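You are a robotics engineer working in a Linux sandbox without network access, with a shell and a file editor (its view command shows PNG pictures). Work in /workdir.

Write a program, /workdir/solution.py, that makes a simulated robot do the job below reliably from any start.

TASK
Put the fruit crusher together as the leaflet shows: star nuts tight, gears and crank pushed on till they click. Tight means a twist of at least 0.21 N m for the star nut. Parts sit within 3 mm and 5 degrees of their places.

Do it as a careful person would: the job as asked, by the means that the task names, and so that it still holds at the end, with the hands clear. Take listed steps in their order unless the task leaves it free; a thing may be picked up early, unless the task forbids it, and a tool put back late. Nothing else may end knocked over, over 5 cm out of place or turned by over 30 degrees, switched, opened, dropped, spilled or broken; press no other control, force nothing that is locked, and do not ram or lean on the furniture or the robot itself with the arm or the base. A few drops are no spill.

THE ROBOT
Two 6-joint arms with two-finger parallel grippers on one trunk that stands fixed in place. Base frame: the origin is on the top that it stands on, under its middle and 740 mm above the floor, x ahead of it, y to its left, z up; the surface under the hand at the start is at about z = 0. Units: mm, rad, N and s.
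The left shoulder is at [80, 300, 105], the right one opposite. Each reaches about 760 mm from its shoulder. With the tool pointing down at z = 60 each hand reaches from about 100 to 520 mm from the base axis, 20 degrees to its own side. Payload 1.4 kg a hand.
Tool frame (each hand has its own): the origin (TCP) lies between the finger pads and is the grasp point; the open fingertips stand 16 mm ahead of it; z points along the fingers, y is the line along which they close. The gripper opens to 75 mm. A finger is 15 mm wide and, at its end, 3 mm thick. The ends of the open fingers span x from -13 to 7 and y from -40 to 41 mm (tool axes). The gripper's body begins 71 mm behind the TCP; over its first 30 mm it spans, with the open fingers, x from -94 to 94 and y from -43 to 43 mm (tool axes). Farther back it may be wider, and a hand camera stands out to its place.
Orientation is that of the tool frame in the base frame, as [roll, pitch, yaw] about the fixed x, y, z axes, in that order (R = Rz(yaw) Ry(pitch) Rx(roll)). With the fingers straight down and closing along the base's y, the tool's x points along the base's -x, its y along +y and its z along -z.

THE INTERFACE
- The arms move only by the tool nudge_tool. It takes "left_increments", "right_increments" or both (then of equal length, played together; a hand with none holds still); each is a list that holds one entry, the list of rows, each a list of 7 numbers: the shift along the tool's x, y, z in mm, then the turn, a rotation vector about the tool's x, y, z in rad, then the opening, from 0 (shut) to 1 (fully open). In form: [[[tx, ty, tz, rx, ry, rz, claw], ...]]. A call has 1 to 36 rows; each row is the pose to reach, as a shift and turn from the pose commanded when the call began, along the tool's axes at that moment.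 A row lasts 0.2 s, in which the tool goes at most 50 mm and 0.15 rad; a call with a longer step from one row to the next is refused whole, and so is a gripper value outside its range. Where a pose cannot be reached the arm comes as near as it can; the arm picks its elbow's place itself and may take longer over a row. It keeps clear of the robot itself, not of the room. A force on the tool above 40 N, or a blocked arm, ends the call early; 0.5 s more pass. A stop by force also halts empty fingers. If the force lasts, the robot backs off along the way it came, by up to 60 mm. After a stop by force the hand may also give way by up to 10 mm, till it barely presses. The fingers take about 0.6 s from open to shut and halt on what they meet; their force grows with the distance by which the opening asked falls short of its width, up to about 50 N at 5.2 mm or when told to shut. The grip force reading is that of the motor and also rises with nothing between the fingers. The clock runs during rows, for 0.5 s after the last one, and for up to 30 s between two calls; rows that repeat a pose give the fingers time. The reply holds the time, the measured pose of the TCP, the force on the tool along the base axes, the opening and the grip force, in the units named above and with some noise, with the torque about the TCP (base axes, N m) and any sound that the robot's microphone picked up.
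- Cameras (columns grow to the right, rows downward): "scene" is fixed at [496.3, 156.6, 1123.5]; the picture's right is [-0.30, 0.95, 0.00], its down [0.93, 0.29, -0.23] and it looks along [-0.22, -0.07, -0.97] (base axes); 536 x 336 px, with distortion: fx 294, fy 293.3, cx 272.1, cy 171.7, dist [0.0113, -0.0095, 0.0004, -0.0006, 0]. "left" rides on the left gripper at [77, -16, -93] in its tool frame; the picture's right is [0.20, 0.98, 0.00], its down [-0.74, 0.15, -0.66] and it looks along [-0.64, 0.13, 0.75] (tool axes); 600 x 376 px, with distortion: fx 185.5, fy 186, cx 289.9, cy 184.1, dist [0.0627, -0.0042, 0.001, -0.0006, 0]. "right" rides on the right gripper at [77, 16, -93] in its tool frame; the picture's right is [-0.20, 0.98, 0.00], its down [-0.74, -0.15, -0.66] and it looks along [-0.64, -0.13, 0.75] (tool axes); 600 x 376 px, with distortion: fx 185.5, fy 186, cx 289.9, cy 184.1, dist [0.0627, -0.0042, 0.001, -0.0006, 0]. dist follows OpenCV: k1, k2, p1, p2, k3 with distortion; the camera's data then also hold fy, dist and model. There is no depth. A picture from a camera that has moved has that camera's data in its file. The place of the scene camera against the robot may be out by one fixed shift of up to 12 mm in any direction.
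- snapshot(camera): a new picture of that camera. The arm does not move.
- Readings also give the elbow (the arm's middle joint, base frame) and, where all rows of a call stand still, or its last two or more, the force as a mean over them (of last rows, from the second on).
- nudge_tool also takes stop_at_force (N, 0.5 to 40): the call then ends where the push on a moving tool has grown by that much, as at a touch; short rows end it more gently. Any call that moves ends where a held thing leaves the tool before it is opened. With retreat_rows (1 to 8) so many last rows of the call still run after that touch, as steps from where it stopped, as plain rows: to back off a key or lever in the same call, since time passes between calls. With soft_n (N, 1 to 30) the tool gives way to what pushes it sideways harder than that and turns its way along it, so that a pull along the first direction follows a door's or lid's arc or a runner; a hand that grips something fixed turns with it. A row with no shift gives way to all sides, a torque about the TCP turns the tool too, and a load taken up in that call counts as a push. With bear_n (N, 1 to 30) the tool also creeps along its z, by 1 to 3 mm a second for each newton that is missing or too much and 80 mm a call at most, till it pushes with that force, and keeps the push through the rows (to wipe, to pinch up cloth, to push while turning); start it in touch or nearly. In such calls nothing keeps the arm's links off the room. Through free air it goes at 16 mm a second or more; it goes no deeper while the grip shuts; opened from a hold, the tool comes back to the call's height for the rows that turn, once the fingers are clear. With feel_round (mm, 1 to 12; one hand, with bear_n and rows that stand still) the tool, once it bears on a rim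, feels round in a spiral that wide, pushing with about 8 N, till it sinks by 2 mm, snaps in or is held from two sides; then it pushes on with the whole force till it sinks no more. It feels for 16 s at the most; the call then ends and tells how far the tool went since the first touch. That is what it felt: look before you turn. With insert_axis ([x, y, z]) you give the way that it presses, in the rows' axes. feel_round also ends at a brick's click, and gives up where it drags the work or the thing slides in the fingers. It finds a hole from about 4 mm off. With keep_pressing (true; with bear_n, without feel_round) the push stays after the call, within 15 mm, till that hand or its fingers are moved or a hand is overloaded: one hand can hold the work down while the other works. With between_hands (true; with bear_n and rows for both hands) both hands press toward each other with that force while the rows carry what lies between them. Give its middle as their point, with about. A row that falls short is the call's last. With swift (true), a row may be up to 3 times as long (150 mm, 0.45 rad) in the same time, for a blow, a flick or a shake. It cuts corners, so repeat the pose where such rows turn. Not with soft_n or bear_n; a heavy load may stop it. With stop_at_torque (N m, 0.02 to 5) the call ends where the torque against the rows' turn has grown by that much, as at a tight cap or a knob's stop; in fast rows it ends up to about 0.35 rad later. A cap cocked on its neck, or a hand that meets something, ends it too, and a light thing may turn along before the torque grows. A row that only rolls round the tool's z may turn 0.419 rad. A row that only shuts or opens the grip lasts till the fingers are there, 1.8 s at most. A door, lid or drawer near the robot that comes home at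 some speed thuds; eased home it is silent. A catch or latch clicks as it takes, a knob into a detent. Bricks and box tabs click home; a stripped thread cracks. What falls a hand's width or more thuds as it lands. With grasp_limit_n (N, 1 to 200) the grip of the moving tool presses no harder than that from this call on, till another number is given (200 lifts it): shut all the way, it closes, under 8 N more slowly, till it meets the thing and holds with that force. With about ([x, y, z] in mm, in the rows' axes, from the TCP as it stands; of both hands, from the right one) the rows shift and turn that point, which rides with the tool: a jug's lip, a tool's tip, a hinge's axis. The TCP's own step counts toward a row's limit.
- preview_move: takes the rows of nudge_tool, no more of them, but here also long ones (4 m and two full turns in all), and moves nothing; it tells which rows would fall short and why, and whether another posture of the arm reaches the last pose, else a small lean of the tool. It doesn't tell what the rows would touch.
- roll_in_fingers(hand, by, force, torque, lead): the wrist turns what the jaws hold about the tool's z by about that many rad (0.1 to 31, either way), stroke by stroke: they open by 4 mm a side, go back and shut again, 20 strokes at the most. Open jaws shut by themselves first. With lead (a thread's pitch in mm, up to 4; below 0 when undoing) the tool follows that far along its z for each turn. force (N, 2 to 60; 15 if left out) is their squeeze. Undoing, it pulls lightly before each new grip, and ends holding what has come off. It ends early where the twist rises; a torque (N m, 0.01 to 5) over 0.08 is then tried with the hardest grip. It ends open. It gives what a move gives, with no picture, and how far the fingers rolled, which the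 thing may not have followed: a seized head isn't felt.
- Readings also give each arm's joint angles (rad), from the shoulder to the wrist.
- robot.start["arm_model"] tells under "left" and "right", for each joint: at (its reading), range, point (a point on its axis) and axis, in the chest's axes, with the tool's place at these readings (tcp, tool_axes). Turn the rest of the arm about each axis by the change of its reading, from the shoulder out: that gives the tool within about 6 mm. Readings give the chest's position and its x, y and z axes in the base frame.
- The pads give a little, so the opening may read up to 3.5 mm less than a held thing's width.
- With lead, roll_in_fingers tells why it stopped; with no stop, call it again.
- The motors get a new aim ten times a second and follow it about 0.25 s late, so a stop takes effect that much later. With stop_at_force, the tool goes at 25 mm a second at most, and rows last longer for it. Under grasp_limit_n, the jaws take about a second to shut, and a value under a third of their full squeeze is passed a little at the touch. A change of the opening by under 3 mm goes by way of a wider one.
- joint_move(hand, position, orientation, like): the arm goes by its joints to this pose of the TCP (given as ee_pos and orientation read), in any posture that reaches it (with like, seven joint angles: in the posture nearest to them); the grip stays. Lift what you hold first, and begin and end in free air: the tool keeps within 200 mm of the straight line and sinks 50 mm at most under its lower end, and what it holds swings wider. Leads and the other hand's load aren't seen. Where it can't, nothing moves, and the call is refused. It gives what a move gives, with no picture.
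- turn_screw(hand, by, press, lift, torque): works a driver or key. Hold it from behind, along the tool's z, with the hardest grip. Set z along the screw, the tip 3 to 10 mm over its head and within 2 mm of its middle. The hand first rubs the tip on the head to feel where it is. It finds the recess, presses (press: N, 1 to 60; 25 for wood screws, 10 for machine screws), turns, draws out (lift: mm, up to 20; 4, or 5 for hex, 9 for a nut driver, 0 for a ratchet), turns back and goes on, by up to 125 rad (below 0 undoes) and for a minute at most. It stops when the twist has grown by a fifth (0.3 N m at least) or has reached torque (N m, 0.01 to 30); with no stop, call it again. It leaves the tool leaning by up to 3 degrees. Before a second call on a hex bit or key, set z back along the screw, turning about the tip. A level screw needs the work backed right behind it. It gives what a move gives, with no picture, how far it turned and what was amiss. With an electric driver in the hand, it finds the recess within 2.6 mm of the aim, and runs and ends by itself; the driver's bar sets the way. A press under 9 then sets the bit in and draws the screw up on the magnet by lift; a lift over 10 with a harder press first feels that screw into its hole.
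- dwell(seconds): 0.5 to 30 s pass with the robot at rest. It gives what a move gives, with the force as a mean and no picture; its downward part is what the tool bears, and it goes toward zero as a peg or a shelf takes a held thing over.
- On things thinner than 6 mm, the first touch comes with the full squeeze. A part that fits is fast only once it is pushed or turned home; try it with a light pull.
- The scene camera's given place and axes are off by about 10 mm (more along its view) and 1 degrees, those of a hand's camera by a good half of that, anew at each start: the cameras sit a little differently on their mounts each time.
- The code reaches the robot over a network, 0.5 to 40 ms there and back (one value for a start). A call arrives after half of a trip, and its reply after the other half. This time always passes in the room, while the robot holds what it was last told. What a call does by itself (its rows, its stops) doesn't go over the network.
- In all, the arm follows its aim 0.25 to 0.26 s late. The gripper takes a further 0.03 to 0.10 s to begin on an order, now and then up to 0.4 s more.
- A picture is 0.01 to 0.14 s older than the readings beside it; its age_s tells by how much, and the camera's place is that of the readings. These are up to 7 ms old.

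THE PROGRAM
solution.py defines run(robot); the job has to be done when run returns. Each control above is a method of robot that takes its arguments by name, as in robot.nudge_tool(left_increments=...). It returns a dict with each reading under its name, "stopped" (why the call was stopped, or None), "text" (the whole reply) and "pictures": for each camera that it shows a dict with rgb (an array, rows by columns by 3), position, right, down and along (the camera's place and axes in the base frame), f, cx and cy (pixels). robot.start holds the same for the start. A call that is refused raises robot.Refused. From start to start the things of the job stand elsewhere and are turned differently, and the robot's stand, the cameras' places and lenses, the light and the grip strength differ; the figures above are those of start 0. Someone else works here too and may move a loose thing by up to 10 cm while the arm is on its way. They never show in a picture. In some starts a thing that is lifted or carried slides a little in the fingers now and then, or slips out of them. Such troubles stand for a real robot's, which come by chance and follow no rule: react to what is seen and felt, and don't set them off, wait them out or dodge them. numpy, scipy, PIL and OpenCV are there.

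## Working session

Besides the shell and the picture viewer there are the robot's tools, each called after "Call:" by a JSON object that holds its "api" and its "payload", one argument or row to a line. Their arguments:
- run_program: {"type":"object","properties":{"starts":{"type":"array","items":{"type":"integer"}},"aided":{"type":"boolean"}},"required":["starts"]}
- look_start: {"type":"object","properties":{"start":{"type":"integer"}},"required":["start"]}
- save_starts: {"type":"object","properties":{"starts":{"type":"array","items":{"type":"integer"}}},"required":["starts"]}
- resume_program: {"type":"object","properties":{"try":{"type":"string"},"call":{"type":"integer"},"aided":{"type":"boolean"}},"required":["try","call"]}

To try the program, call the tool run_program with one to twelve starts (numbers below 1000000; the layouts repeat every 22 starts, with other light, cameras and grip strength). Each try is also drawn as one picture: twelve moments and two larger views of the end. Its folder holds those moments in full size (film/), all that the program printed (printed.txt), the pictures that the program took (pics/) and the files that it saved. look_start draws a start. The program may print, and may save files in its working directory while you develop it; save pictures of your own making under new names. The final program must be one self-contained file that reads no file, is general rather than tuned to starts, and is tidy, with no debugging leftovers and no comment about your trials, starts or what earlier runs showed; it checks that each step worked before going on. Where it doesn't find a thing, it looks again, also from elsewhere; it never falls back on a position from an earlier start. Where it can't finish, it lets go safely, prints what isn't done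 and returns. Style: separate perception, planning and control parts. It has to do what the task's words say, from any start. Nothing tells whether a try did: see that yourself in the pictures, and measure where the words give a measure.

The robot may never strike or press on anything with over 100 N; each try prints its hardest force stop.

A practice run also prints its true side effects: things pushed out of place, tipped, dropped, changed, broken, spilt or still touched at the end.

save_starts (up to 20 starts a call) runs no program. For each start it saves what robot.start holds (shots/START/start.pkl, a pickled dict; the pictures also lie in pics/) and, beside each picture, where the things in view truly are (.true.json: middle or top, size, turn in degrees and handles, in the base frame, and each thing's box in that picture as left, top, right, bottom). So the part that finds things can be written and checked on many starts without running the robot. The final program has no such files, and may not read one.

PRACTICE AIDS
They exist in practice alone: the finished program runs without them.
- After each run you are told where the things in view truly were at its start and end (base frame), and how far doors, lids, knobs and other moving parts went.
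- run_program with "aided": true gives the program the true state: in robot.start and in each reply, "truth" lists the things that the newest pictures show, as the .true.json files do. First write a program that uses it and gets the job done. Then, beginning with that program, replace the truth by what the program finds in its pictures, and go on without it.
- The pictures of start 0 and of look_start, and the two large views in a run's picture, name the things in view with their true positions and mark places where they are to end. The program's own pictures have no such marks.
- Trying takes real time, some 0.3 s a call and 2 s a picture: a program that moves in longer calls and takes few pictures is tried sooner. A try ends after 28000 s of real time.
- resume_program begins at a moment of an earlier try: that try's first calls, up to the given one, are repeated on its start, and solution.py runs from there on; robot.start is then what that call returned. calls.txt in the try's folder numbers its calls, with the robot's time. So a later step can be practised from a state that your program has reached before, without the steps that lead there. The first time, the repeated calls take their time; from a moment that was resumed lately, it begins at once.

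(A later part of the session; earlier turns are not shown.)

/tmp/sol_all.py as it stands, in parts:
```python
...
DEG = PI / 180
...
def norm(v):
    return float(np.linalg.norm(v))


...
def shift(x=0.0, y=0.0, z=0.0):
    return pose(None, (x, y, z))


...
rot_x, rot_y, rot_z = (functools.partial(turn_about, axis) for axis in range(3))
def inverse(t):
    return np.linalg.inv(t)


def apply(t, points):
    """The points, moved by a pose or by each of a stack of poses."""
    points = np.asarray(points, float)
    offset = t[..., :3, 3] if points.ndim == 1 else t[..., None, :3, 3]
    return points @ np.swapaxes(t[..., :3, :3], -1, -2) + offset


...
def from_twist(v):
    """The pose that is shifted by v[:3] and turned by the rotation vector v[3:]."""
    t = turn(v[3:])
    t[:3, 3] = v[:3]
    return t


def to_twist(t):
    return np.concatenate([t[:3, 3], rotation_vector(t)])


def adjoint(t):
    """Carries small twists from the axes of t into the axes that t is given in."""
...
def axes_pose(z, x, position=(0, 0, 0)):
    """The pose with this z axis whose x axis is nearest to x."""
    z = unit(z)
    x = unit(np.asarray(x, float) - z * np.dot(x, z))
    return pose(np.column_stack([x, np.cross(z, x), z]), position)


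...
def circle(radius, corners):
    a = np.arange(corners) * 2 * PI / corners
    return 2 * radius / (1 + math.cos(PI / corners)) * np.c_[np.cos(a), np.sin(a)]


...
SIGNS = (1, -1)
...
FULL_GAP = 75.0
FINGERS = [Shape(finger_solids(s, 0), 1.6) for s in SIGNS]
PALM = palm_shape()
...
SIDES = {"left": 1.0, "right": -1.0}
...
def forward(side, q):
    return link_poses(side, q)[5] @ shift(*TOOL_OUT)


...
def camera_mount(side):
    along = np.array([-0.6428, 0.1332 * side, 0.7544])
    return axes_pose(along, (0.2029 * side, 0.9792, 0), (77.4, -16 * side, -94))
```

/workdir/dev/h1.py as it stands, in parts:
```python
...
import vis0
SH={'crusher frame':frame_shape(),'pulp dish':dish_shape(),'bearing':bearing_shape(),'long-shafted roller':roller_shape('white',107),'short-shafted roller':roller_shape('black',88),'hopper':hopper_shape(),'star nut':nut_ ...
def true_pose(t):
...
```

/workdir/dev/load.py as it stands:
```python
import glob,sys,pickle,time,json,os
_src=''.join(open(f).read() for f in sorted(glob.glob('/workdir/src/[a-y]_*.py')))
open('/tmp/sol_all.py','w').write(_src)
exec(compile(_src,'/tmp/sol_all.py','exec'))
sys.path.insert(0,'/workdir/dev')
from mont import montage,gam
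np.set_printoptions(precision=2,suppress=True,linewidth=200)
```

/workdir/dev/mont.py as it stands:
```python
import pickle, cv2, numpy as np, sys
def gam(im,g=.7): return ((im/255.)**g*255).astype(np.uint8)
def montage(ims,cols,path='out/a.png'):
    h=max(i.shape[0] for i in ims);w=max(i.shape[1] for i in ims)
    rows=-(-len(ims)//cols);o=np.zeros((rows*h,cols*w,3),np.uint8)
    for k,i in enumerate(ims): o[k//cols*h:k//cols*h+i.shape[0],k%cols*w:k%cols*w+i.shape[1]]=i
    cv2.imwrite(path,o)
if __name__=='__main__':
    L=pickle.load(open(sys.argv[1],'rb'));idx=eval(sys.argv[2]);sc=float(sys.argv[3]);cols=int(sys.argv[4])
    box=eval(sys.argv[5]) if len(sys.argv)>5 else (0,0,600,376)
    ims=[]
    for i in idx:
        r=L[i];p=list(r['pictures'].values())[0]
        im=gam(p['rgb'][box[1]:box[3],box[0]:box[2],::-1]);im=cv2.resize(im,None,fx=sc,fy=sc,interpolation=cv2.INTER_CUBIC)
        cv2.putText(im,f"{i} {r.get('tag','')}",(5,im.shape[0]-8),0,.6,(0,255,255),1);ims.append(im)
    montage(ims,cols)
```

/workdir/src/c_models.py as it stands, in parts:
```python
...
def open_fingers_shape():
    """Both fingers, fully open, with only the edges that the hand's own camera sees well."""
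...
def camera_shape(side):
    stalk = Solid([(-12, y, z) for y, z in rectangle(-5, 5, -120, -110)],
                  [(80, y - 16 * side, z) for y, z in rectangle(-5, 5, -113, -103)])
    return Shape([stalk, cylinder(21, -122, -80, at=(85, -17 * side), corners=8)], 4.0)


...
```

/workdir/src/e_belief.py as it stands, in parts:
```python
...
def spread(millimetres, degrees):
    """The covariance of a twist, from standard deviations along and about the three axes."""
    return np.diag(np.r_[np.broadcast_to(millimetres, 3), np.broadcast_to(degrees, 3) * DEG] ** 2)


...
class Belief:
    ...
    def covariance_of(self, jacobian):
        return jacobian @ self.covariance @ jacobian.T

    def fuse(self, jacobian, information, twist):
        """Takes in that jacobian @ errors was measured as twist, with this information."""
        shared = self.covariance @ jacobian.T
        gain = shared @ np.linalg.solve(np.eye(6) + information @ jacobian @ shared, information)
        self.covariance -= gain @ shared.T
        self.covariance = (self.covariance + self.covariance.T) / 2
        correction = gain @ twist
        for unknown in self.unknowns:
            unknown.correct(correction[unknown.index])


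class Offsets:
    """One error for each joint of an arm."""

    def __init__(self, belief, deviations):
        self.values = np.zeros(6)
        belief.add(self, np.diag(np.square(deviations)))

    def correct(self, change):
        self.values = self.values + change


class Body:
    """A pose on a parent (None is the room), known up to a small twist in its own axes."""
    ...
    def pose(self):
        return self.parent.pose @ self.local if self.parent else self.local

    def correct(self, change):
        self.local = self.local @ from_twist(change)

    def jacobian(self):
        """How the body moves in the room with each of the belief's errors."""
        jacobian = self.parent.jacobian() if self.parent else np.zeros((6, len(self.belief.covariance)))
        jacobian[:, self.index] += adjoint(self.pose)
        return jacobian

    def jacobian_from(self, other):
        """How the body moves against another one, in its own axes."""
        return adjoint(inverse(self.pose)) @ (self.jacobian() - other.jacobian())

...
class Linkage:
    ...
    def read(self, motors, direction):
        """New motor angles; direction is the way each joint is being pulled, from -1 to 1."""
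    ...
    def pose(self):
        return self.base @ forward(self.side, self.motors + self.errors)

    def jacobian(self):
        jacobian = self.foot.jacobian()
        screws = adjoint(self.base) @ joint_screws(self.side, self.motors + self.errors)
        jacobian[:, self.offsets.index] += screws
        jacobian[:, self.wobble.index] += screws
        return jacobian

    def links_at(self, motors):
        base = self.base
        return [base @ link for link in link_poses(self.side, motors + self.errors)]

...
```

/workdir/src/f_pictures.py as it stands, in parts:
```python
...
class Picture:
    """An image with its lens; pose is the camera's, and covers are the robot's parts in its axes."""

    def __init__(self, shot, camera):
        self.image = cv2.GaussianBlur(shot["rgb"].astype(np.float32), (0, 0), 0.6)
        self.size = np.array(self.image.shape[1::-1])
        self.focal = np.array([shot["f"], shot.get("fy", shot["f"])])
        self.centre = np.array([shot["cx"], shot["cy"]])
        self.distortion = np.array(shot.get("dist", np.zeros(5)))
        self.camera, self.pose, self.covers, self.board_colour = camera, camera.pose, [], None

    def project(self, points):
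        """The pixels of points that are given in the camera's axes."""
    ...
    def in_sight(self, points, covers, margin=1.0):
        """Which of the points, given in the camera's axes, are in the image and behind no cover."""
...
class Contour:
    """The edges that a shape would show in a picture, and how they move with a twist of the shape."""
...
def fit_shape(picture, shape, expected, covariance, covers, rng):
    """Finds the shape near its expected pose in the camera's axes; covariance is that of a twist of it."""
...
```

View /workdir/out/leaf2.png

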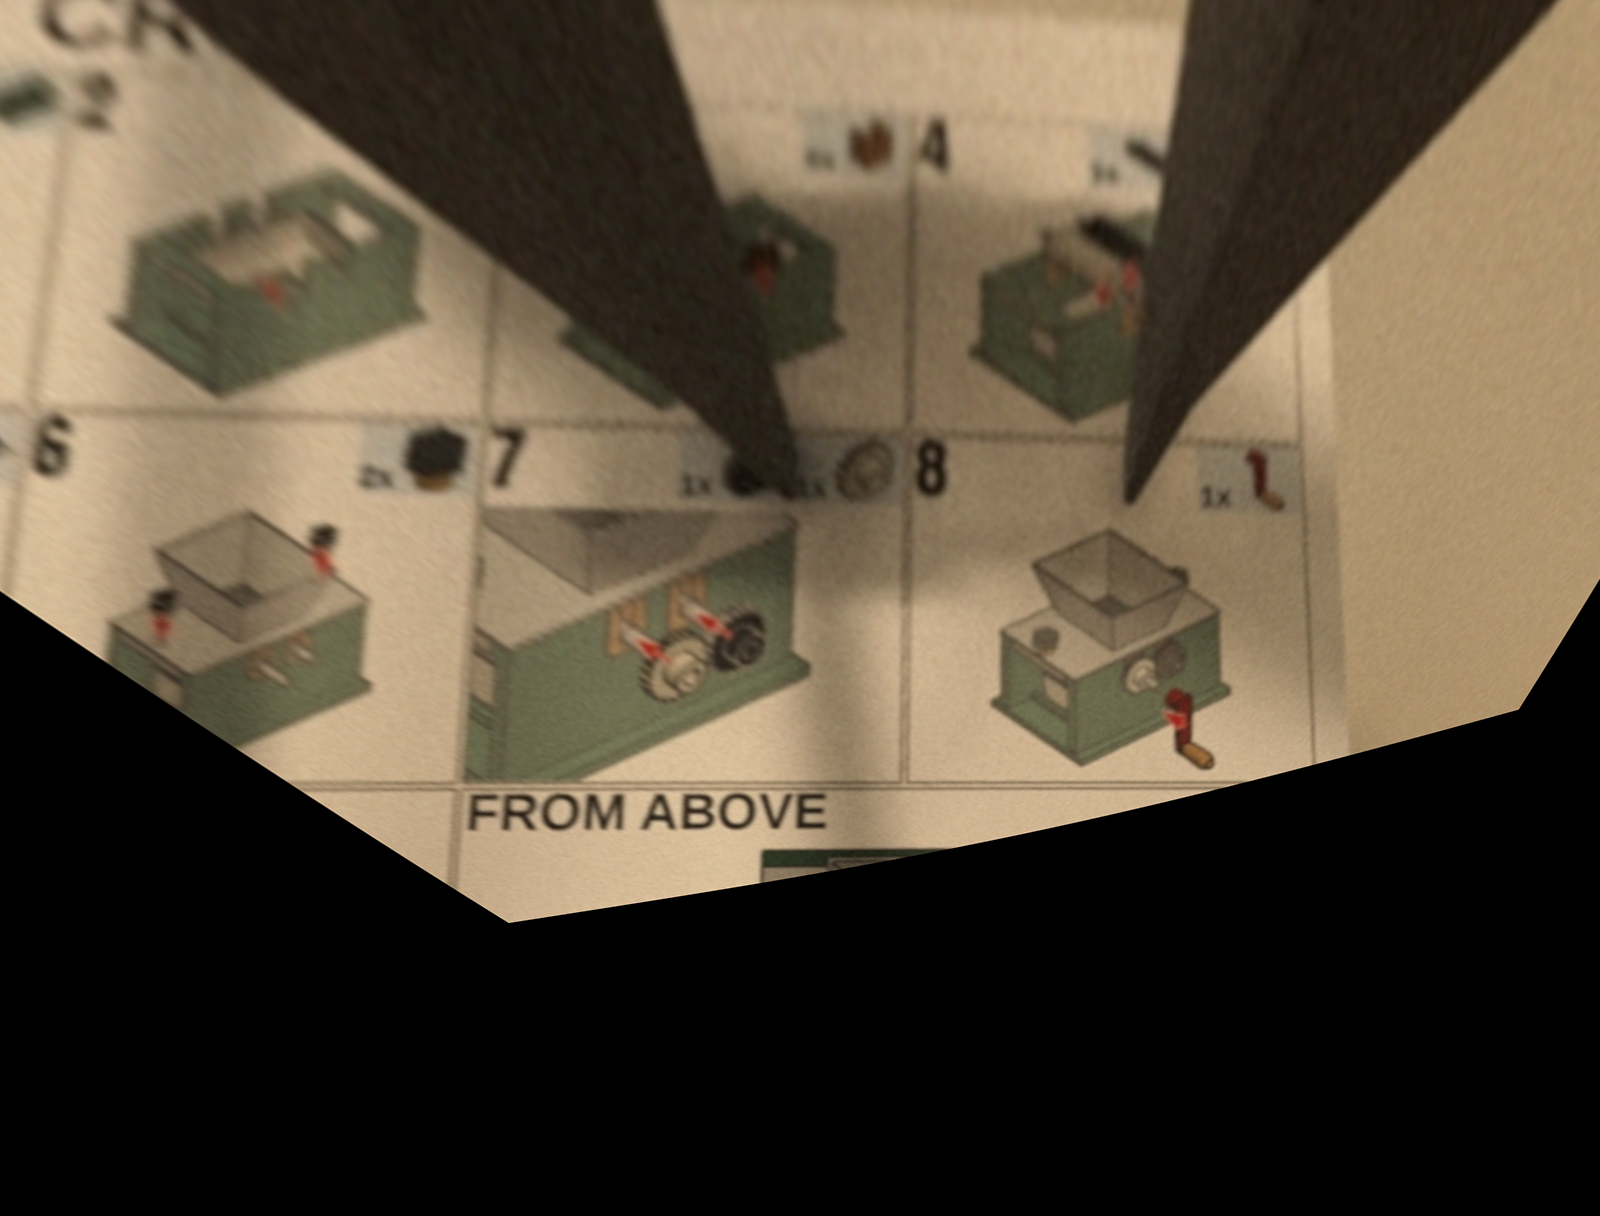

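```bash
cd /workdir; python dev/mont.py runs/008_start12/log.pkl "[2,5,9,14,22,27]" 1 2; cat dev/g4.py | head -70
```

```text
from vis0 import *
from f1 import frame
import time
par=dict(L=108,W=75,zb=7,yi=50.3,yo=62,Lw=105.3,zs=69,H=104.3,a0=-32.65,a1=-11.35,b0=11.35,b1=32.65,c0=85,zc=94,rs=3.15,zt=116,xs=95,r0=68.5,r1=72.5,zr=13)
sh=Shape(frame(par),4)
if __name__=='__main__':
  for s in map(int,sys.argv[1:]):
    L,FR,st=pickle.load(open(f'/workdir/runs/008_start{s}/log.pkl','rb'));out=[];t0=time.time()
    c=[t['centre'] for t in st['truth'] if t['name']=='crusher frame'][0];F=shift(c[0],c[1],12)
    for r in L:
        h=list(r['pictures'])[0];pic=Pic(r['pictures'][h]);m=finger_mask(h);T=inverse(pic.T)@F;best=(None,0)
        for k in range(5):
            b=fine(pic,sh,coarse(pic,sh,T,[6,6,6,.04,.04,.04],m,seed=k),m)
            if b[1]>best[1]: best=b
            if best[1]>.7: break
        out.append(dict(h=h,tag=r['tag'],cam=F@inverse(best[0]),rep=pic.T,inl=best[1],read=r['read'],cmd=r['cmd'][h],F=F))
    print(s,np.round([o['inl'] for o in out],2),time.time()-t0)
    pickle.dump(out,open(f'/workdir/out/g4_{s}.pkl','wb'))Traceback (most recent call last):
  File "/workdir/dev/mont.py", line 13, in <module>
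    r=L[i];p=list(r['pictures'].values())[0]
      ~^^^
IndexError: tuple index out of range
```

```bash
cd /workdir; cat dev/g7.py | head -60; python - <<'E'
import pickle
L,FR,st=pickle.load(open('runs/008_start12/log.pkl','rb'))
print(len(L),[(r['tag'],list(r['pictures'])) for r in L])
print({k:v for k,v in L[0].items() if k not in('pictures','truth','read')})
print(L[0]['read']['text'])
print(st.keys(), st['pictures']['scene'].keys())
print(st['text'][:600])
E
```

```text
from g6 import *
for terms in (('off','mount','base','back','grav'),('off','mount','base','back'),('off','mount','base')):
    out=[fit(k,terms) for k in data];R=np.vstack([o[1] for o in out]);print(terms,np.sqrt((R**2).mean(0)),np.median(np.abs(R),0)*1.48)
    if terms[-1] in('grav',):
        for k,o in zip(data,out):
            x=np.round(o[0]*np.r_[[1e3]*6,1,1,1,[1e3]*3,1,1,1,[1e3]*15],1);print(k,' | '.join(' '.join(f'{v:g}' for v in x[6*i:6*i+6]) for i in range(5)))
print(data[(12,'left')][1][0][2],data[(12,'left')][1][5][2])
40 [(('view', 1), ['left']), (('back', 1, np.int64(1)), ['left']), (('back', 1, np.int64(-1)), ['left']), (('view', 2), ['left']), (('back', 2, np.int64(1)), ['left']), (('back', 2, np.int64(-1)), ['left']), (('view', 3), ['left']), (('back', 3, np.int64(1)), ['left']), (('back', 3, np.int64(-1)), ['left']), (('view', 4), ['left']), (('view', 5), ['left']), (('view', 6), ['left']), (('view', 7), ['left']), (('view', 8), ['left']), (('view', 9), ['left']), (('view', 10), ['left']), (('view', 11), ['left']), (('view', 12), ['left']), (('view', 13), ['left']), (('view', 14), ['left']), (('view', 1), ['right']), (('back', 1, np.int64(1)), ['right']), (('back', 1, np.int64(-1)), ['right']), (('view', 2), ['right']), (('back', 2, np.int64(1)), ['right']), (('back', 2, np.int64(-1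)), ['right']), (('view', 3), ['right']), (('back', 3, np.int64(1)), ['right']), (('back', 3, np.int64(-1)), ['right']), (('view', 4), ['right']), (('view', 5), ['right']), (('view', 6), ['right']), (('view', 7), ['right']), (('view', 8), ['right']), (('view', 9), ['right']), (('view', 10), ['right']), (('view', 11), ['right']), (('view', 12), ['right']), (('view', 13), ['right']), (('view', 14), ['right'])]
{'stopped': None, 'text': 'taken', 'taken': '', 'tag': ('view', 1), 'cmd': {'left': array([ 0.63688801,  0.41737915,  0.93858733,  1.44888625,  1.15025464,
       -1.29578127]), 'right': array([-5.00000000e-01, -3.00000000e-01,  1.60000000e+00,  1.30000000e+00,
        1.57000000e+00, -2.46885906e-16])}}
clock: 74.6
left_ee_pos: [383.7, 28.0, 225.8]
left_orientation: [2.894, 0.471, 1.089]
left_wrist_force: [-4.7, 3.2, -5.3]
left_ft_torque: [0.03, -0.05, 0.08]
left_finger_gap: 74.9
left_grip_force: 0.0
left_joint angles: [0.634, 0.412, 0.0, 0.939, 1.447, 1.162, -1.286]
left_elbow: [160.9, 226.1, 347.0]
right_ee_pos: [276.8, -418.7, 251.1]
right_orientation: [-3.142, 0.534, 2.644]
right_wrist_force: [1.3, -0.1, 1.7]
right_ft_torque: [0.04, 0.03, -0.01]
right_finger_gap: 74.9
right_grip_force: 0.1
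right_joint angles: [-0.501, -0.298, 0.0, 1.6, 1.306, 1.569, -0.003]
right_elbow: [10.0, -272.0, 357.0]
left joints allow a turn about the tool's z of: [0.698, -0.524]
chest position: [-0.1, 0.1, 105.0]
chest axes: [[1.0, 0.0, 0.0], [0.0, 1.0, 0.0], [0.0, 0.0, 1.0]]
dict_keys(['stopped', 'text', 'clock', 'left_ee_pos', 'left_orientation', 'left_wrist_force', 'left_ft_torque', 'left_finger_gap', 'left_grip_force', 'left_joint angles', 'left_elbow', 'right_ee_pos', 'right_orientation', 'right_wrist_force', 'right_ft_torque', 'right_finger_gap', 'right_grip_force', 'right_joint angles', 'right_elbow', 'chest position', 'chest axes', 'truth', 'pictures', 'arm_model']) dict_keys(['position', 'right', 'down', 'along', 'f', 'cx', 'cy', 'fy', 'dist', 'model', 'age_s', 'rgb'])
clock: 0.0
left_ee_pos: [395.0, 295.4, 113.7]
left_orientation: [-3.133, -0.024, -3.136]
left_wrist_force: [0.5, -0.3, 0.0]
left_ft_torque: [-0.02, 0.01, -0.05]
left_finger_gap: 74.9
left_grip_force: 0.1
left_joint angles: [0.009, 0.442, 0.0, 1.333, 1.391, 1.562, 0.012]
left_elbow: [193.0, 298.9, 344.0]
right_ee_pos: [397.7, -295.5, 119.7]
right_orientation: [3.135, -0.028, -3.14]
right_wrist_force: [0.0, 1.2, -0.3]
right_ft_torque: [0.03, -0.02, 0.02]
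right_finger_gap: 74.9
right_grip_force: 0.1
right_joint angles: [0.009, 0.457, 0.0, 1.286, 1.426, 1.564, 0.007]
right_elbow: [197.1, -298.9, 3
```

```bash
cd /workdir; cat dev/g6.py; cat dev/g5.py | head -40
```

```text
from g5 import *
np.set_printoptions(precision=2)
def chain(h,q):
    s=kin.SIDE[h];T=shift(60,300*s,105);out=[]
    for off,rot,ax in ((0,rot_z(-s*q[0]),-s*Z),([20,0,0],rot_y(q[1]),Y),([0,0,264],rot_y(q[2]),Y),([-60,0,245],rot_y(q[3]),Y),([0,0,74],rot_x(-s*(q[4]-PI/2)),-s*X),(0,rot_z(-s*q[5]),-s*Z)):
        T=T@pose(None,off)@rot;out.append((T,T[:3,:3]@ax))
    return out
MASS=((1,(0,0,132),1.24),(2,(-50,0,125),.85),(3,(-40,0,50),.46),(4,(0,0,0),.35),(5,(5,0,75),.75))
def grav(h,q):
    c=chain(h,q);tau=np.zeros(6)
    for k,p,m in MASS:
        P=apply(c[k][0],p)
        for j in range(k+1): tau[j]+=np.cross(P-c[j][0][:3,3],[0,0,-9.81*m])@c[j][1]/1000
    return tau
data={}
for key,os_ in D.items():
    h=key[1];M=from_twist(np.array([to_twist(inverse(meas(o['read'],h))@o['rep']) for o in os_]).mean(0));rows=[]
    for o in os_:
        q=kin.ik(h,o['rep']@inverse(M));rows.append((q,o['cam'],grav(h,q),o['cmd']-q))
    data[key]=(M,rows)
BAND=np.array([5,13,10,8,8,7])*1e-3
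def fit(key,terms,show=False):
    h=key[1];M,rows=data[key]
    sd=dict(off=[.03]*6,mount=[4,4,4,.015,.015,.015],grav=[1e-6,.01,.01,.03,.05,.1],back=[.01]*6,gain=[.02]*6,base=[4,4,4,.01,.01,.01],sg=[1e-6,.01,.01,.01,.01,.01],sin=[.01]*6,cos=[.01]*6,lag=[1]*6)
    S=np.concatenate([sd[t] for t in terms])
    def res(x):
        p={t:np.zeros(6) for t in sd};p.update({t:(x*S)[6*i:6*i+6] for i,t in enumerate(terms)});R=[]
        B=shift(60,300*kin.SIDE[h],0);B=B@from_twist(p['base'])@inverse(B)
        for q,cam,g,lag in rows:
            d=p['off']+p['grav']*g-p['back']*np.clip(lag/BAND*2,-1,1)+p['gain']*(q-[.7,0,1.6,1.1,1.57,0])+p['sg']*np.tanh(g/.05)+p['sin']*np.sin(q)+p['cos']*np.cos(q)-p['lag']*lag
            C=B@kin.fk(h,q+d)@M@from_twist(p['mount'])
            E=inverse(C@shift(0,-100,200))@cam@shift(0,-100,200);R.append(to_twist(E)*[1,1,1,200,200,200])
        return np.array(R)
    r=least_squares(lambda x:np.r_[res(x).ravel()/.5,x],np.zeros(len(S)),loss='soft_l1');R=res(r.x)
    return r.x*S,R
if __name__=='__main__':
  for terms in (('off','mount'),('off','mount','back'),('off','mount','back','grav'),('off','mount','back','grav','base'),('off','mount','back','grav','gain'),('off','mount','back','grav','sg'),('off','mount','back','grav','gain','base','sg','sin','cos')):
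    out=[fit(k,terms) for k in data];R=np.vstack([o[1] for o in out]);print(terms,np.sqrt((R**2).mean(0)),np.median(np.abs(R),0)*1.48)
    if terms[-1] in('grav',):
        for k,o in zip(data,out): print(k,np.round(o[0]*np.r_[[1e3]*6,1,1,1,[1e3]*15],1).tolist())
from vis0 import *
import kin
from scipy.optimize import least_squares
np.set_printoptions(precision=1)
def meas(r,h): return pose(Rotation.from_euler('xyz',r[h+'_orientation']).as_matrix(),r[h+'_ee_pos'])
def joints(r,h): return np.array(r[h+'_joint angles'])[[0,1,3,4,5,6]]
D={}
for s in (12,13,17,34,35,39):
    for o in pickle.load(open(f'/workdir/out/g4_{s}.pkl','rb')):
        if o['inl']>.6: D.setdefault((s,o['h']),[]).append(o)
if __name__=='__main__':
  for key in ((13,'left'),(12,'right')):
    h=key[1];Ms=np.array([to_twist(inverse(meas(o['read'],h))@o['rep']) for o in D[key]]);M=from_twist(Ms.mean(0));print(key,Ms.mean(0),Ms.std(0)*[1,1,1,1e3,1e3,1e3])
    for o in D[key]:
        q=kin.ik(h,o['rep']@inverse(M));qt=kin.ik(h,o['cam']@inverse(M))
        print(o['tag'][0][0],np.round(q,2).tolist(),(qt-q)*1e3,(o['cmd']-q)*1e3)
```

```bash
cd /workdir/dev; export OMP_NUM_THREADS=1 OPENBLAS_NUM_THREADS=1; python - <<'E'
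from load import *
for s in range(0,20,3):
    st=pickle.load(open(f'../shots/{s}/start.pkl','rb'))
    for h in SIDES:
        p=st['pictures'][h];C=pose(np.c_[p['right'],p['down'],p['along']],p['position'])
        T=pose(Rotation.from_euler('xyz',st[h+'_orientation']).as_matrix(),st[h+'_ee_pos'])
        q=np.array(st[h+'_joint angles'])[[0,1,3,4,5,6]]
        print(s,h,to_twist(inverse(camera_mount(SIDES[h]))@inverse(T)@C)*[1,1,1,1e3,1e3,1e3],p['f'],p['cx'],p['cy'],to_twist(inverse(forward(SIDES[h],q))@T)*[1,1,1,1e3,1e3,1e3])
    print(st['pictures']['scene']['position'],st['pictures']['scene']['along'])
print(p['position'],p['right'])
E
```

```text
0 left [ 0.4   1.26  0.08  1.21 -1.34 -0.34] 185.5 289.9 184.1 [-0.34  0.48  0.02  0.08 -0.5  -2.59]
0 right [-0.09  0.37  0.8   1.78 -1.39 -0.99] 185.5 289.9 184.1 [-0.34  0.21 -0.1  -0.08 -2.48 -0.62]
[ 496.3  156.6 1123.5] [-0.22 -0.07 -0.97]
3 left [ 1.06 -0.22 -1.2   0.34 -0.46  1.32] 185.5 289.9 184.1 [ 0.01 -0.48 -0.4  -0.93 -1.48 -0.58]
3 right [ 0.95 -0.41 -0.04  0.06  1.21  1.23] 185.5 289.9 184.1 [ 0.3  -0.01  0.22  0.05  1.52  0.6 ]
[ 586.9  193.2 1480.2] [-0.23 -0.06 -0.97]
6 left [-0.61  1.12  0.16  0.85 -0.28 -1.18] 185.5 289.9 184.1 [-0.01 -0.11  0.08 -0.02 -0.48  1.41]
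6 right [-0.9  -0.13  0.34 -0.4  -0.19  0.62] 185.5 289.9 184.1 [ 0.03  0.19  0.33  0.1   1.52 -1.4 ]
[ 316.1   18.2 1108.7] [-0.01  0.08 -1.  ]
9 left [-0.61 -0.25 -0.83  0.65  0.67 -0.86] 185.5 289.9 184.1 [ 0.16  0.12  0.22 -0.07  1.51 -2.6 ]
9 right [-0.26 -0.7   0.16  0.74  1.96 -1.86] 185.5 289.9 184.1 [ 0.24  0.37 -0.18 -0.95  0.52  0.6 ]
[ 587.2  286.2 1454.6] [-0.19 -0.17 -0.97]
12 left [-0.53  0.58  0.3  -0.73  0.33  0.41] 185.5 289.9 184.1 [ 0.13  0.41 -0.14  0.15 -0.53 -2.58]
12 right [-0.58 -0.29  0.32  0.48  0.5   0.03] 185.5 289.9 184.1 [-0.15  0.02  0.34  0.    0.54  0.41]
[ 708.6  140.9 1435.3] [-0.25 -0.12 -0.96]
15 left [-0.91 -0.   -0.42 -0.07 -0.53  0.01] 185.5 289.9 184.1 [ 0.14  0.1   0.12 -0.03  0.51 -0.6 ]
15 right [-0.15 -0.71 -0.18 -0.55  0.7  -0.25] 185.5 289.9 184.1 [-0.15 -0.03  0.05 -0.12 -0.5   0.58]
[ 730.   323.9 1440.8] [-0.28 -0.23 -0.93]
18 left [-0.88  0.34 -0.61  1.09  1.08  1.03] 185.5 289.9 184.1 [-0.34 -0.06  0.07 -0.05 -0.5  -0.59]
18 right [-0.5  -0.62  0.2   1.54 -0.63  1.19] 185.5 289.9 184.1 [ 0.08 -0.13 -0.03  0.03 -0.5   0.59]
[ 643.8  263.  1442.2] [-0.24 -0.15 -0.96]
[ 320.4 -280.3  222.5] [0.21 0.98 0.01]
```

```bash
cd /workdir; python - <<'E'
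import re
s=open('src/e_belief.py').read()
old=s[s.index('    def fuse(self'):s.index('class Offsets')]
new='''    def fuse(self, jacobian, information, pull):
        """Takes in a measurement of jacobian @ errors; pull() is information @ (measured - believed)."""
        shared = self.covariance @ jacobian.T
        gain = shared @ np.linalg.inv(np.eye(6) + information @ jacobian @ shared)
        self.covariance -= gain @ information @ shared.T
        self.covariance = (self.covariance + self.covariance.T) / 2
        done = np.zeros(len(gain))
        for _ in range(2):
            correction = gain @ (pull() + information @ jacobian @ done) - done
            done += correction
            for unknown in self.unknowns:
                unknown.correct(correction[unknown.index])


'''
s=s.replace(old,new)
open('src/e_belief.py','w').write(s)
E
cat > src/g_world.py <<'E'
# ======================================================================
# The world as the robot believes it to be
# ======================================================================

@dataclass(eq=False)
class Kind:
    """What is known of a thing beforehand; a round one looks the same however it is turned about its z."""
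    name: str
    shape: Shape
    tint: str = None
    round: bool = False


class Thing(Body):
    def __init__(self, belief, kind):
        super().__init__(belief, None, np.eye(4), np.zeros((6, 6)))
        self.kind, self.shape, self.known = kind, kind.shape, False

    @property
    def middle(self):
        return apply(self.pose, self.shape.middle)

    def put(self, parent, room_pose, covariance):
        super().put(parent, room_pose, covariance)
        self.known = True

    def about_middle(self, room_pose, covariance):
        """The covariance of the thing's twist, from one in the room's axes about its middle."""
        a = adjoint(shift(*self.shape.middle) @ pose(room_pose[:3, :3].T))
        return a @ covariance @ a.T


class Hand(Linkage):
    """An arm with its gripper."""

    def __init__(self, belief, chest, name):
        super().__init__(belief, chest, SIDES[name])
        self.name, self.gap, self.camera_shape = name, FULL_GAP, camera_shape(SIDES[name])

    def fingers(self, tool, gap):
        return [(finger, tool @ shift(y=sign * gap / 2)) for finger, sign in zip(FINGERS, SIGNS)]

    def bodies(self):
        """The shapes of the whole arm, each with its pose."""
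        tool, links = self.tool.pose, self.links_at(self.motors)
        return (self.fingers(tool, self.gap) + [(PALM, tool), (self.camera_shape, tool)]
                + [(shape, links[k]) for k, shape in LINK_SHAPES.items()])


class World:
    def __init__(self):
        self.belief = Belief()
        chest = Body(self.belief, None, shift(z=105) @ rot_y(-1 * DEG), spread((5, 4, 3.5), (0.6, 1.0, 1.3)))
        self.hands = [Hand(self.belief, chest, name) for name in SIDES]
        self.things = []

    def add(self, kind):
        self.things.append(Thing(self.belief, kind))
        return self.things[-1]

    def other(self, hand):
        return self.hands[hand is self.hands[0]]
E
cat > src/h_eyes.py <<'E'
# ======================================================================
# Perception II: looking at things that are roughly known
# ======================================================================

OPEN_FINGERS = open_fingers_shape()


class Eyes:
    def __init__(self, robot, world):
        self.robot, self.world, self.rng = robot, world, np.random.default_rng(0)
        self.board_hues = {}

    def picture(self, hand):
        """A new picture of a hand's camera."""
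        picture = Picture(self.robot.snapshot(camera=hand.name)["pictures"][hand.name], hand.camera)
        bodies = hand.bodies()[:3] + self.world.other(hand).bodies()
        picture.covers = [(shape, inverse(hand.camera.pose) @ placed) for shape, placed in bodies]
        self.gauge_light(picture)
        return picture

    def covers(self, picture, but=None):
        back = inverse(picture.pose)
        return picture.covers + [(thing.shape, back @ thing.pose) for thing in self.world.things
                                 if thing.known and thing is not but]

    def gauge_light(self, picture):
        """Finds the colour that the bare board has in the picture."""
        board = self.world.board
        grid = np.stack(np.meshgrid(np.arange(-140, 141, 20), np.arange(-400, 401, 20), 0), -1).reshape(-1, 3)
        points = apply(inverse(picture.pose) @ board.pose, grid)
        points = points[picture.in_sight(points, self.covers(picture, board), margin=6.0)]
        colours = self.board_hues.setdefault(picture.camera, [])
        if len(points) > 12 or not colours:
            pixels = picture.project(points)[None] if len(points) > 12 else self.rng.random((1, 500, 2)) * picture.size
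            colours.append(np.median(picture.colours(pixels)[0], axis=0))
        hue = np.median([colour / colour[1] for colour in colours], axis=0)
        picture.board_colour = hue * math.sqrt(colours[-1][1] * np.median([colour[1] for colour in colours]))

    def sight(self, picture, thing, slack=0.0):
        """Fits the thing near where it is believed to be; slack is a covariance to search beyond that."""
        covariance = self.world.belief.covariance_of(thing.jacobian_from(picture.camera))
        covariance = 1.5 * covariance + slack + thing.about_middle(thing.pose, spread(0.3, 0.2))
        return fit_shape(picture, thing.shape, inverse(picture.pose) @ thing.pose, covariance,
                         self.covers(picture, thing), self.rng)

    def accept(self, picture, body, shape, sighting, is_round=False):
        """Takes a sighting into the belief, allowing for errors that all of its edges share."""
        middle = apply(sighting.placed, shape.middle)
        pixel, reach = norm(middle) / picture.focal[0], min(shape.radius, norm(middle) / 2)
        across = math.hypot(0.1, 0.15 * pixel)
        shared = spread((across, across, across * max(norm(middle) / reach, 1)), across / reach / DEG)
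        to_body = adjoint(inverse(sighting.placed) @ axes_pose(middle, X, middle))
        shared = to_body @ shared @ to_body.T + is_round * np.diag([0, 0, 0, 0, 0, 1.0])
        damping = np.linalg.inv(np.eye(6) + sighting.information @ shared)

        def pull():
            residual = to_twist(inverse(body.pose) @ picture.pose @ sighting.placed)
            return damping @ (sighting.information @ residual + sighting.pull)

        self.world.belief.fuse(body.jacobian_from(picture.camera), damping @ sighting.information, pull)

    def find_own_fingers(self, hand, picture):
        """Finds how the camera sits on the hand, from the open fingers in its picture."""
        covariance = self.world.belief.covariance_of(hand.tool.jacobian_from(hand.camera))
        expected = inverse(hand.camera.local)
        sighting = max((fit_shape(picture, OPEN_FINGERS, expected, 1.5 * covariance, [], self.rng) for _ in range(3)),
                       key=lambda s: s.score)
        if sighting.score > 0.45:
            self.accept(picture, hand.tool, OPEN_FINGERS, sighting)
        return sighting
E
python - <<'E'
s=open('/workdir/src/f_pictures.py').read()
s=s.replace('''        self.camera, self.pose, self.covers, self.board_colour = camera, camera.pose, [], None
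''','''        self.camera, self.covers, self.board_colour = camera, [], None

    @property
    def pose(self):
        return self.camera.pose
''').replace("An image with its lens; pose is the camera's, and covers are the robot's parts in its axes.","An image with its lens; covers are the robot's parts, in the camera's axes.")
open('/workdir/src/f_pictures.py','w').write(s)
E
cat > dev/t1.py <<'E'
from load import *
from h1 import SH,true_pose
BAND=np.array([5,13,10,8,8,7])*1e-3
def draw(im,pic,shape,placed,covers,col=(0,255,255),sc=2):
    c=Contour(pic,shape,placed,covers,3000)
    for p in c.pixels: cv2.circle(im,(int(p[0]*sc+sc/2),int(p[1]*sc+sc/2)),0,col,-1)
class R:
    def snapshot(s,camera): return s.r
if __name__=='__main__':
  for s in map(int,sys.argv[1:]):
    L,FR,st=pickle.load(open(f'/workdir/runs/008_start{s}/log.pkl','rb'));G=pickle.load(open(f'/workdir/out/g4_{s}.pkl','rb'))
    W=World();rb=R();E=Eyes(rb,W);rng=np.random.default_rng(s);tr={t['name']:t for t in st['truth']}
    W.board=W.add(Kind('board',SH['crusher board']));F=W.add(Kind('frame',SH['crusher frame']))
    Ft=true_pose(tr['crusher frame'])
    W.board.put(None,true_pose(tr['crusher board']),spread((8,8,.01),(.01,.01,1)))
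    F.put(None,Ft@from_twist(np.r_[rng.normal(0,6,2),0,0,0,rng.normal(0,.02)]),spread((8,8,.05),(.03,.03,1.5)))
    first=set();t0=time.process_time()
    for k,(r,g) in enumerate(zip(L,G)):
        rb.r=r
        for h in W.hands:
            q=np.array(r['read'][h.name+'_joint angles'])[[0,1,3,4,5,6]];h.read(q,np.clip((r['cmd'][h.name]-q)/BAND*2,-1,1))
        h=[h for h in W.hands if h.name in r['pictures']][0];pic=E.picture(h)
        if h.name not in first:
            sg=E.find_own_fingers(h,pic);first.add(h.name);print('fingers',round(sg.score,2),to_twist(inverse(camera_mount(h.side))@h.camera.local)*[1,1,1,1e3,1e3,1e3]);pic=E.picture(h)
        exp=inverse(pic.pose)@F.pose;t1=time.process_time()
        sg=E.sight(pic,F);t2=time.process_time()
        sd=np.sqrt(np.diag(W.belief.covariance_of(F.jacobian_from(h.camera))))
        ref=inverse(g['cam'])@g['F'];top=shift(0,0,90)
        e=lambda A,B:to_twist(inverse(A@top)@B@top)*[1,1,1,1e3,1e3,1e3]
        if sg.score>.4: E.accept(pic,F,F.shape,sg)
        if len(sys.argv)==2: print(k,h.name[0],f'{sg.edges:.2f} {sg.tint:.2f} sh{sg.share:.2f} {t2-t1:.2f}s','innov',np.round(e(exp,sg.placed),1),'vs old',np.round(e(ref,sg.placed),1),round(g['inl'],2))
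    print(s,'cpu',time.process_time()-t0)
E
cd dev; export OMP_NUM_THREADS=1 OPENBLAS_NUM_THREADS=1; python t1.py 12
```

```text
fingers 0.73 [-0.875  1.887 -1.834 -3.098 -3.833  4.684]
0 l 0.75 0.88 sh0.63 0.12s innov [ -4.8  -0.8  -5.2   7.6  55.9 -10.6] vs old [ 0.1 -0.  -0.  -1.3  1.1  0.2] 0.78
1 l 0.74 0.88 sh0.67 0.05s innov [-0.3  0.2 -0.3 -0.6  0.6 -0.7] vs old [ 0.  -0.1 -0.  -0.7  0.4 -0.4] 0.79
2 l 0.75 0.92 sh0.66 0.02s innov [-0.3 -0.4 -0.3 -0.9  0.1 -1. ] vs old [-0.1 -0.2 -0.   0.7 -0.5  1.3] 0.81
3 l 0.77 0.89 sh0.85 0.05s innov [-0.4 -1.6 -1.1  0.   3.8 -6.7] vs old [-0.   0.4  0.2  2.3  2.4 -2.3] 0.88
4 l 0.78 0.88 sh0.85 0.02s innov [0.2 0.2 0.  0.6 1.  0.5] vs old [-0.   0.4  0.2  1.9  2.5 -2.2] 0.89
5 l 0.78 0.88 sh0.85 0.02s innov [-0.1 -0.  -0.2 -0.   0.6 -1.2] vs old [-0.   0.4  0.3  2.4  2.3 -2.7] 0.89
6 l 0.84 0.83 sh0.66 0.04s innov [ 0.6  1.5 -0.3  2.7 -0.9 -2.2] vs old [ 0.1 -0.   0.1  0.2  1.3  0.2] 0.89
7 l 0.85 0.81 sh0.66 0.02s innov [ 0.   0.7 -0.5  1.1  1.4  1.8] vs old [ 0.  -0.   0.1 -0.   0.8 -0.3] 0.89
8 l 0.85 0.84 sh0.66 0.02s innov [ 0.  -0.4 -0.2 -0.8  0.6 -2. ] vs old [-0.   0.   0.2  0.1  1.   0.5] 0.9
9 l 0.75 0.88 sh0.83 0.05s innov [ 0.8  0.8 -0.1  2.4  1.4  0.3] vs old [-0.2  0.2  0.5  1.9 -3.6  0.8] 0.78
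10 l 0.80 0.68 sh0.62 0.05s innov [ 0.1  0.4 -0.1  0.1  1.   1. ] vs old [ 0.  -0.1 -0.  -0.5 -0.4  0.9] 0.86
11 l 0.82 0.80 sh0.76 0.05s innov [-1.1 -0.7  0.9 -0.9  0.1  1.2] vs old [ 0.1 -0.2 -0.   1.4  1.2 -1.2] 0.9
12 l 0.84 0.79 sh0.63 0.04s innov [ 1.   0.3 -0.6  3.4 -3.5 -2.4] vs old [-0.1  0.1  0.2 -1.1  0.9 -0.9] 0.88
13 l 0.73 0.84 sh0.93 0.05s innov [ 1.1  0.7  0.3 -1.3  0.   2.6] vs old [-0.   0.  -0.2  1.1 -0.5 -0.1] 0.76
14 l 0.81 0.88 sh0.84 0.05s innov [ 0.3 -0.8  0.3 -0.3  0.7 -3.1] vs old [-0.   0.1  0.1  1.7  1.1 -1.1] 0.88
15 l 0.75 0.87 sh0.82 0.05s innov [-0.5 -0.2 -0.  -4.4 -0.2  0.5] vs old [-0.   0.1  0.1  0.4  0.1 -0.8] 0.83
16 l 0.78 0.82 sh0.80 0.05s innov [ 0.3 -0.3  0.  -1.7 -5.6  0.3] vs old [ 0.   0.1  0.1 -0.3  1.4 -2.2] 0.88
17 l 0.78 0.89 sh0.91 0.04s innov [ 0.1 -0.8  0.4  1.5 -1.  -1.1] vs old [-0.   0.1  0.2  3.7  2.2 -0.3] 0.89
18 l 0.78 0.89 sh0.81 0.04s innov [ 0.6  1.1 -0.2  1.   6.8  0.8] vs old [-0.1 -0.3 -0.4  1.1 -2.3  1.1] 0.83
19 l 0.80 0.75 sh0.76 0.05s innov [ 0.1 -0.6 -0.3 -1.5  1.6  0. ] vs old [-0.1  0.1  0.1  0.9  0.8 -0.6] 0.9
fingers 0.66 [-4.944  5.488 -6.908  1.632  0.133 10.16 ]
20 r 0.80 0.69 sh0.91 0.10s innov [ -7.6   0.9   5.3 -17.4 -37.1  34.3] vs old [-0.   0.   0.  -0.5  0.1 -1.1] 0.87
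21 r 0.80 0.68 sh0.89 0.05s innov [-0.3 -0.8 -0.5 -3.8  0.4 -0.7] vs old [-0.1  0.   0.1 -0.4  0.8 -1. ] 0.88
22 r 0.81 0.69 sh0.88 0.05s innov [-0.2  0.3 -0.2  0.9  0.8  2. ] vs old [-0.  -0.   0.1  0.2  0.7 -0.9] 0.88
23 r 0.71 0.74 sh0.81 0.05s innov [-1.1  1.3  0.2 -1.8 -4.7 -1.9] vs old [ 0.1  0.1 -0.  -2.2 -0.2 -1.3] 0.76
24 r 0.69 0.72 sh0.81 0.02s innov [-0.7  0.5 -0.3 -1.7  0.4 -1. ] vs old [ 0.   0.   0.  -1.9 -0.1 -2.5] 0.76
25 r 0.68 0.74 sh0.81 0.02s innov [ 0.6 -0.4 -0.  -0.4 -2.7  0.4] vs old [ 0.  -0.  -0.  -1.5  0.1 -0.9] 0.75
26 r 0.71 0.87 sh0.70 0.05s innov [ 1.5 -0.   0.6 -1.3 -2.6 -1. ] vs old [-0.   0.   0.   2.   0.5  0.7] 0.79
27 r 0.72 0.90 sh0.70 0.02s innov [-0.3 -0.2  0.   1.4  1.9  1.5] vs old [-0.   0.1 -0.1  1.   1.1  1.9] 0.79
28 r 0.71 0.86 sh0.71 0.02s innov [-0.6  0.  -0.4 -0.8  0.5  2.5] vs old [-0.   0.1 -0.   1.1  0.1  1.1] 0.79
29 r 0.69 0.86 sh0.87 0.05s innov [-0.6  0.5 -0.3  2.6  0.6 -1.6] vs old [ 0.1 -0.2  0.2 -1.1 -1.2 -2. ] 0.75
30 r 0.77 0.76 sh0.93 0.04s innov [ 0.2 -0.5  0.   1.7  1.7  2.8] vs old [-0.  -0.2  0.1  5.5  1.4  1. ] 0.87
31 r 0.80 0.62 sh0.64 0.04s innov [-0.1  0.7  0.1  4.9 -3.8 -2.1] vs old [-0.1 -0.2  0.3 -0.3  1.4  1.2] 0.87
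32 r 0.78 0.58 sh0.77 0.04s innov [-0.5 -0.5 -0.9 -0.3  1.3  1.5] vs old [-0.2 -0.4  0.5  1.5  4.1  2.7] 0.82
33 r 0.79 0.61 sh0.84 0.04s innov [ 0.4 -0.2 -0.   3.7  1.4 -0.5] vs old [-0.5 -0.1  0.3 -1.1  1.3  0.5] 0.81
34 r 0.81 0.76 sh0.82 0.05s innov [ 0.7 -0.8 -1.1 -3.4  2.9 -4.9] vs old [ 0.1 -0.  -0.1  0.1 -1.4  0.2] 0.82
35 r 0.81 0.69 sh0.80 0.05s innov [-0.6  0.5  0.1  4.2 -2.   3.4] vs old [ 0.1  0.  -0.1 -0.5 -0.  -0.8] 0.87
36 r 0.76 0.87 sh0.84 0.05s innov [-0.7  1.  -0.6 -0.8  1.5  2.9] vs old [-0.  -0.1  0.1  0.4  0.7  0.9] 0.86
37 r 0.84 0.61 sh0.68 0.05s innov [-1.3  0.7 -0.9  3.7 -0.7  2.7] vs old [ 0.  -0.   0.1  0.3  0.5  0.6] 0.91
38 r 0.75 0.72 sh0.66 0.04s innov [-0.2 -0.1  0.2  3.2  1.3  1. ] vs old [-0.5 -0.  -0.2  0.4 -4.7  0.1] 0.77
39 r 0.80 0.86 sh0.80 0.05s innov [-0.3  0.2 -1.4  0.3 -0.5  5.1] vs old [ 0.  -0.   0.   0.1 -0.2  0.1] 0.91
12 cpu 2.892149379
```

```bash
cd /workdir
cd dev; export OMP_NUM_THREADS=1 OPENBLAS_NUM_THREADS=1; cat > t2.py <<'E'
from t1 import *
ims=[]
for s in (12,13,17):
    L,FR,st=pickle.load(open(f'/workdir/runs/008_start{s}/log.pkl','rb'))
    for h in SIDES:
        p=st['pictures'][h];ims.append(gam(p['rgb'][:,:,::-1],.55))
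montage(ims[:2]+[cv2.resize(gam(st['pictures']['scene']['rgb'][130:280,140:380,::-1],.55),(600,376),interpolation=cv2.INTER_CUBIC)],2,'/workdir/out/a.png')
E
python t2.py; ls ../runs/005_start12/film ../runs/008_start12/film
```

```text
../runs/005_start12/film:
00_0s.png
01_10s.png
02_33s.png
03_59s.png
04_75s.png
05_100s.png
06_123s.png
07_150s.png
08_187s.png
09_223s.png
10_266s.png
11_310s.png

../runs/008_start12/film:
00_0s.png
01_18s.png
02_34s.png
03_52s.png
04_70s.png
05_87s.png
06_107s.png
07_129s.png
08_151s.png
09_181s.png
10_215s.png
11_246s.png
```

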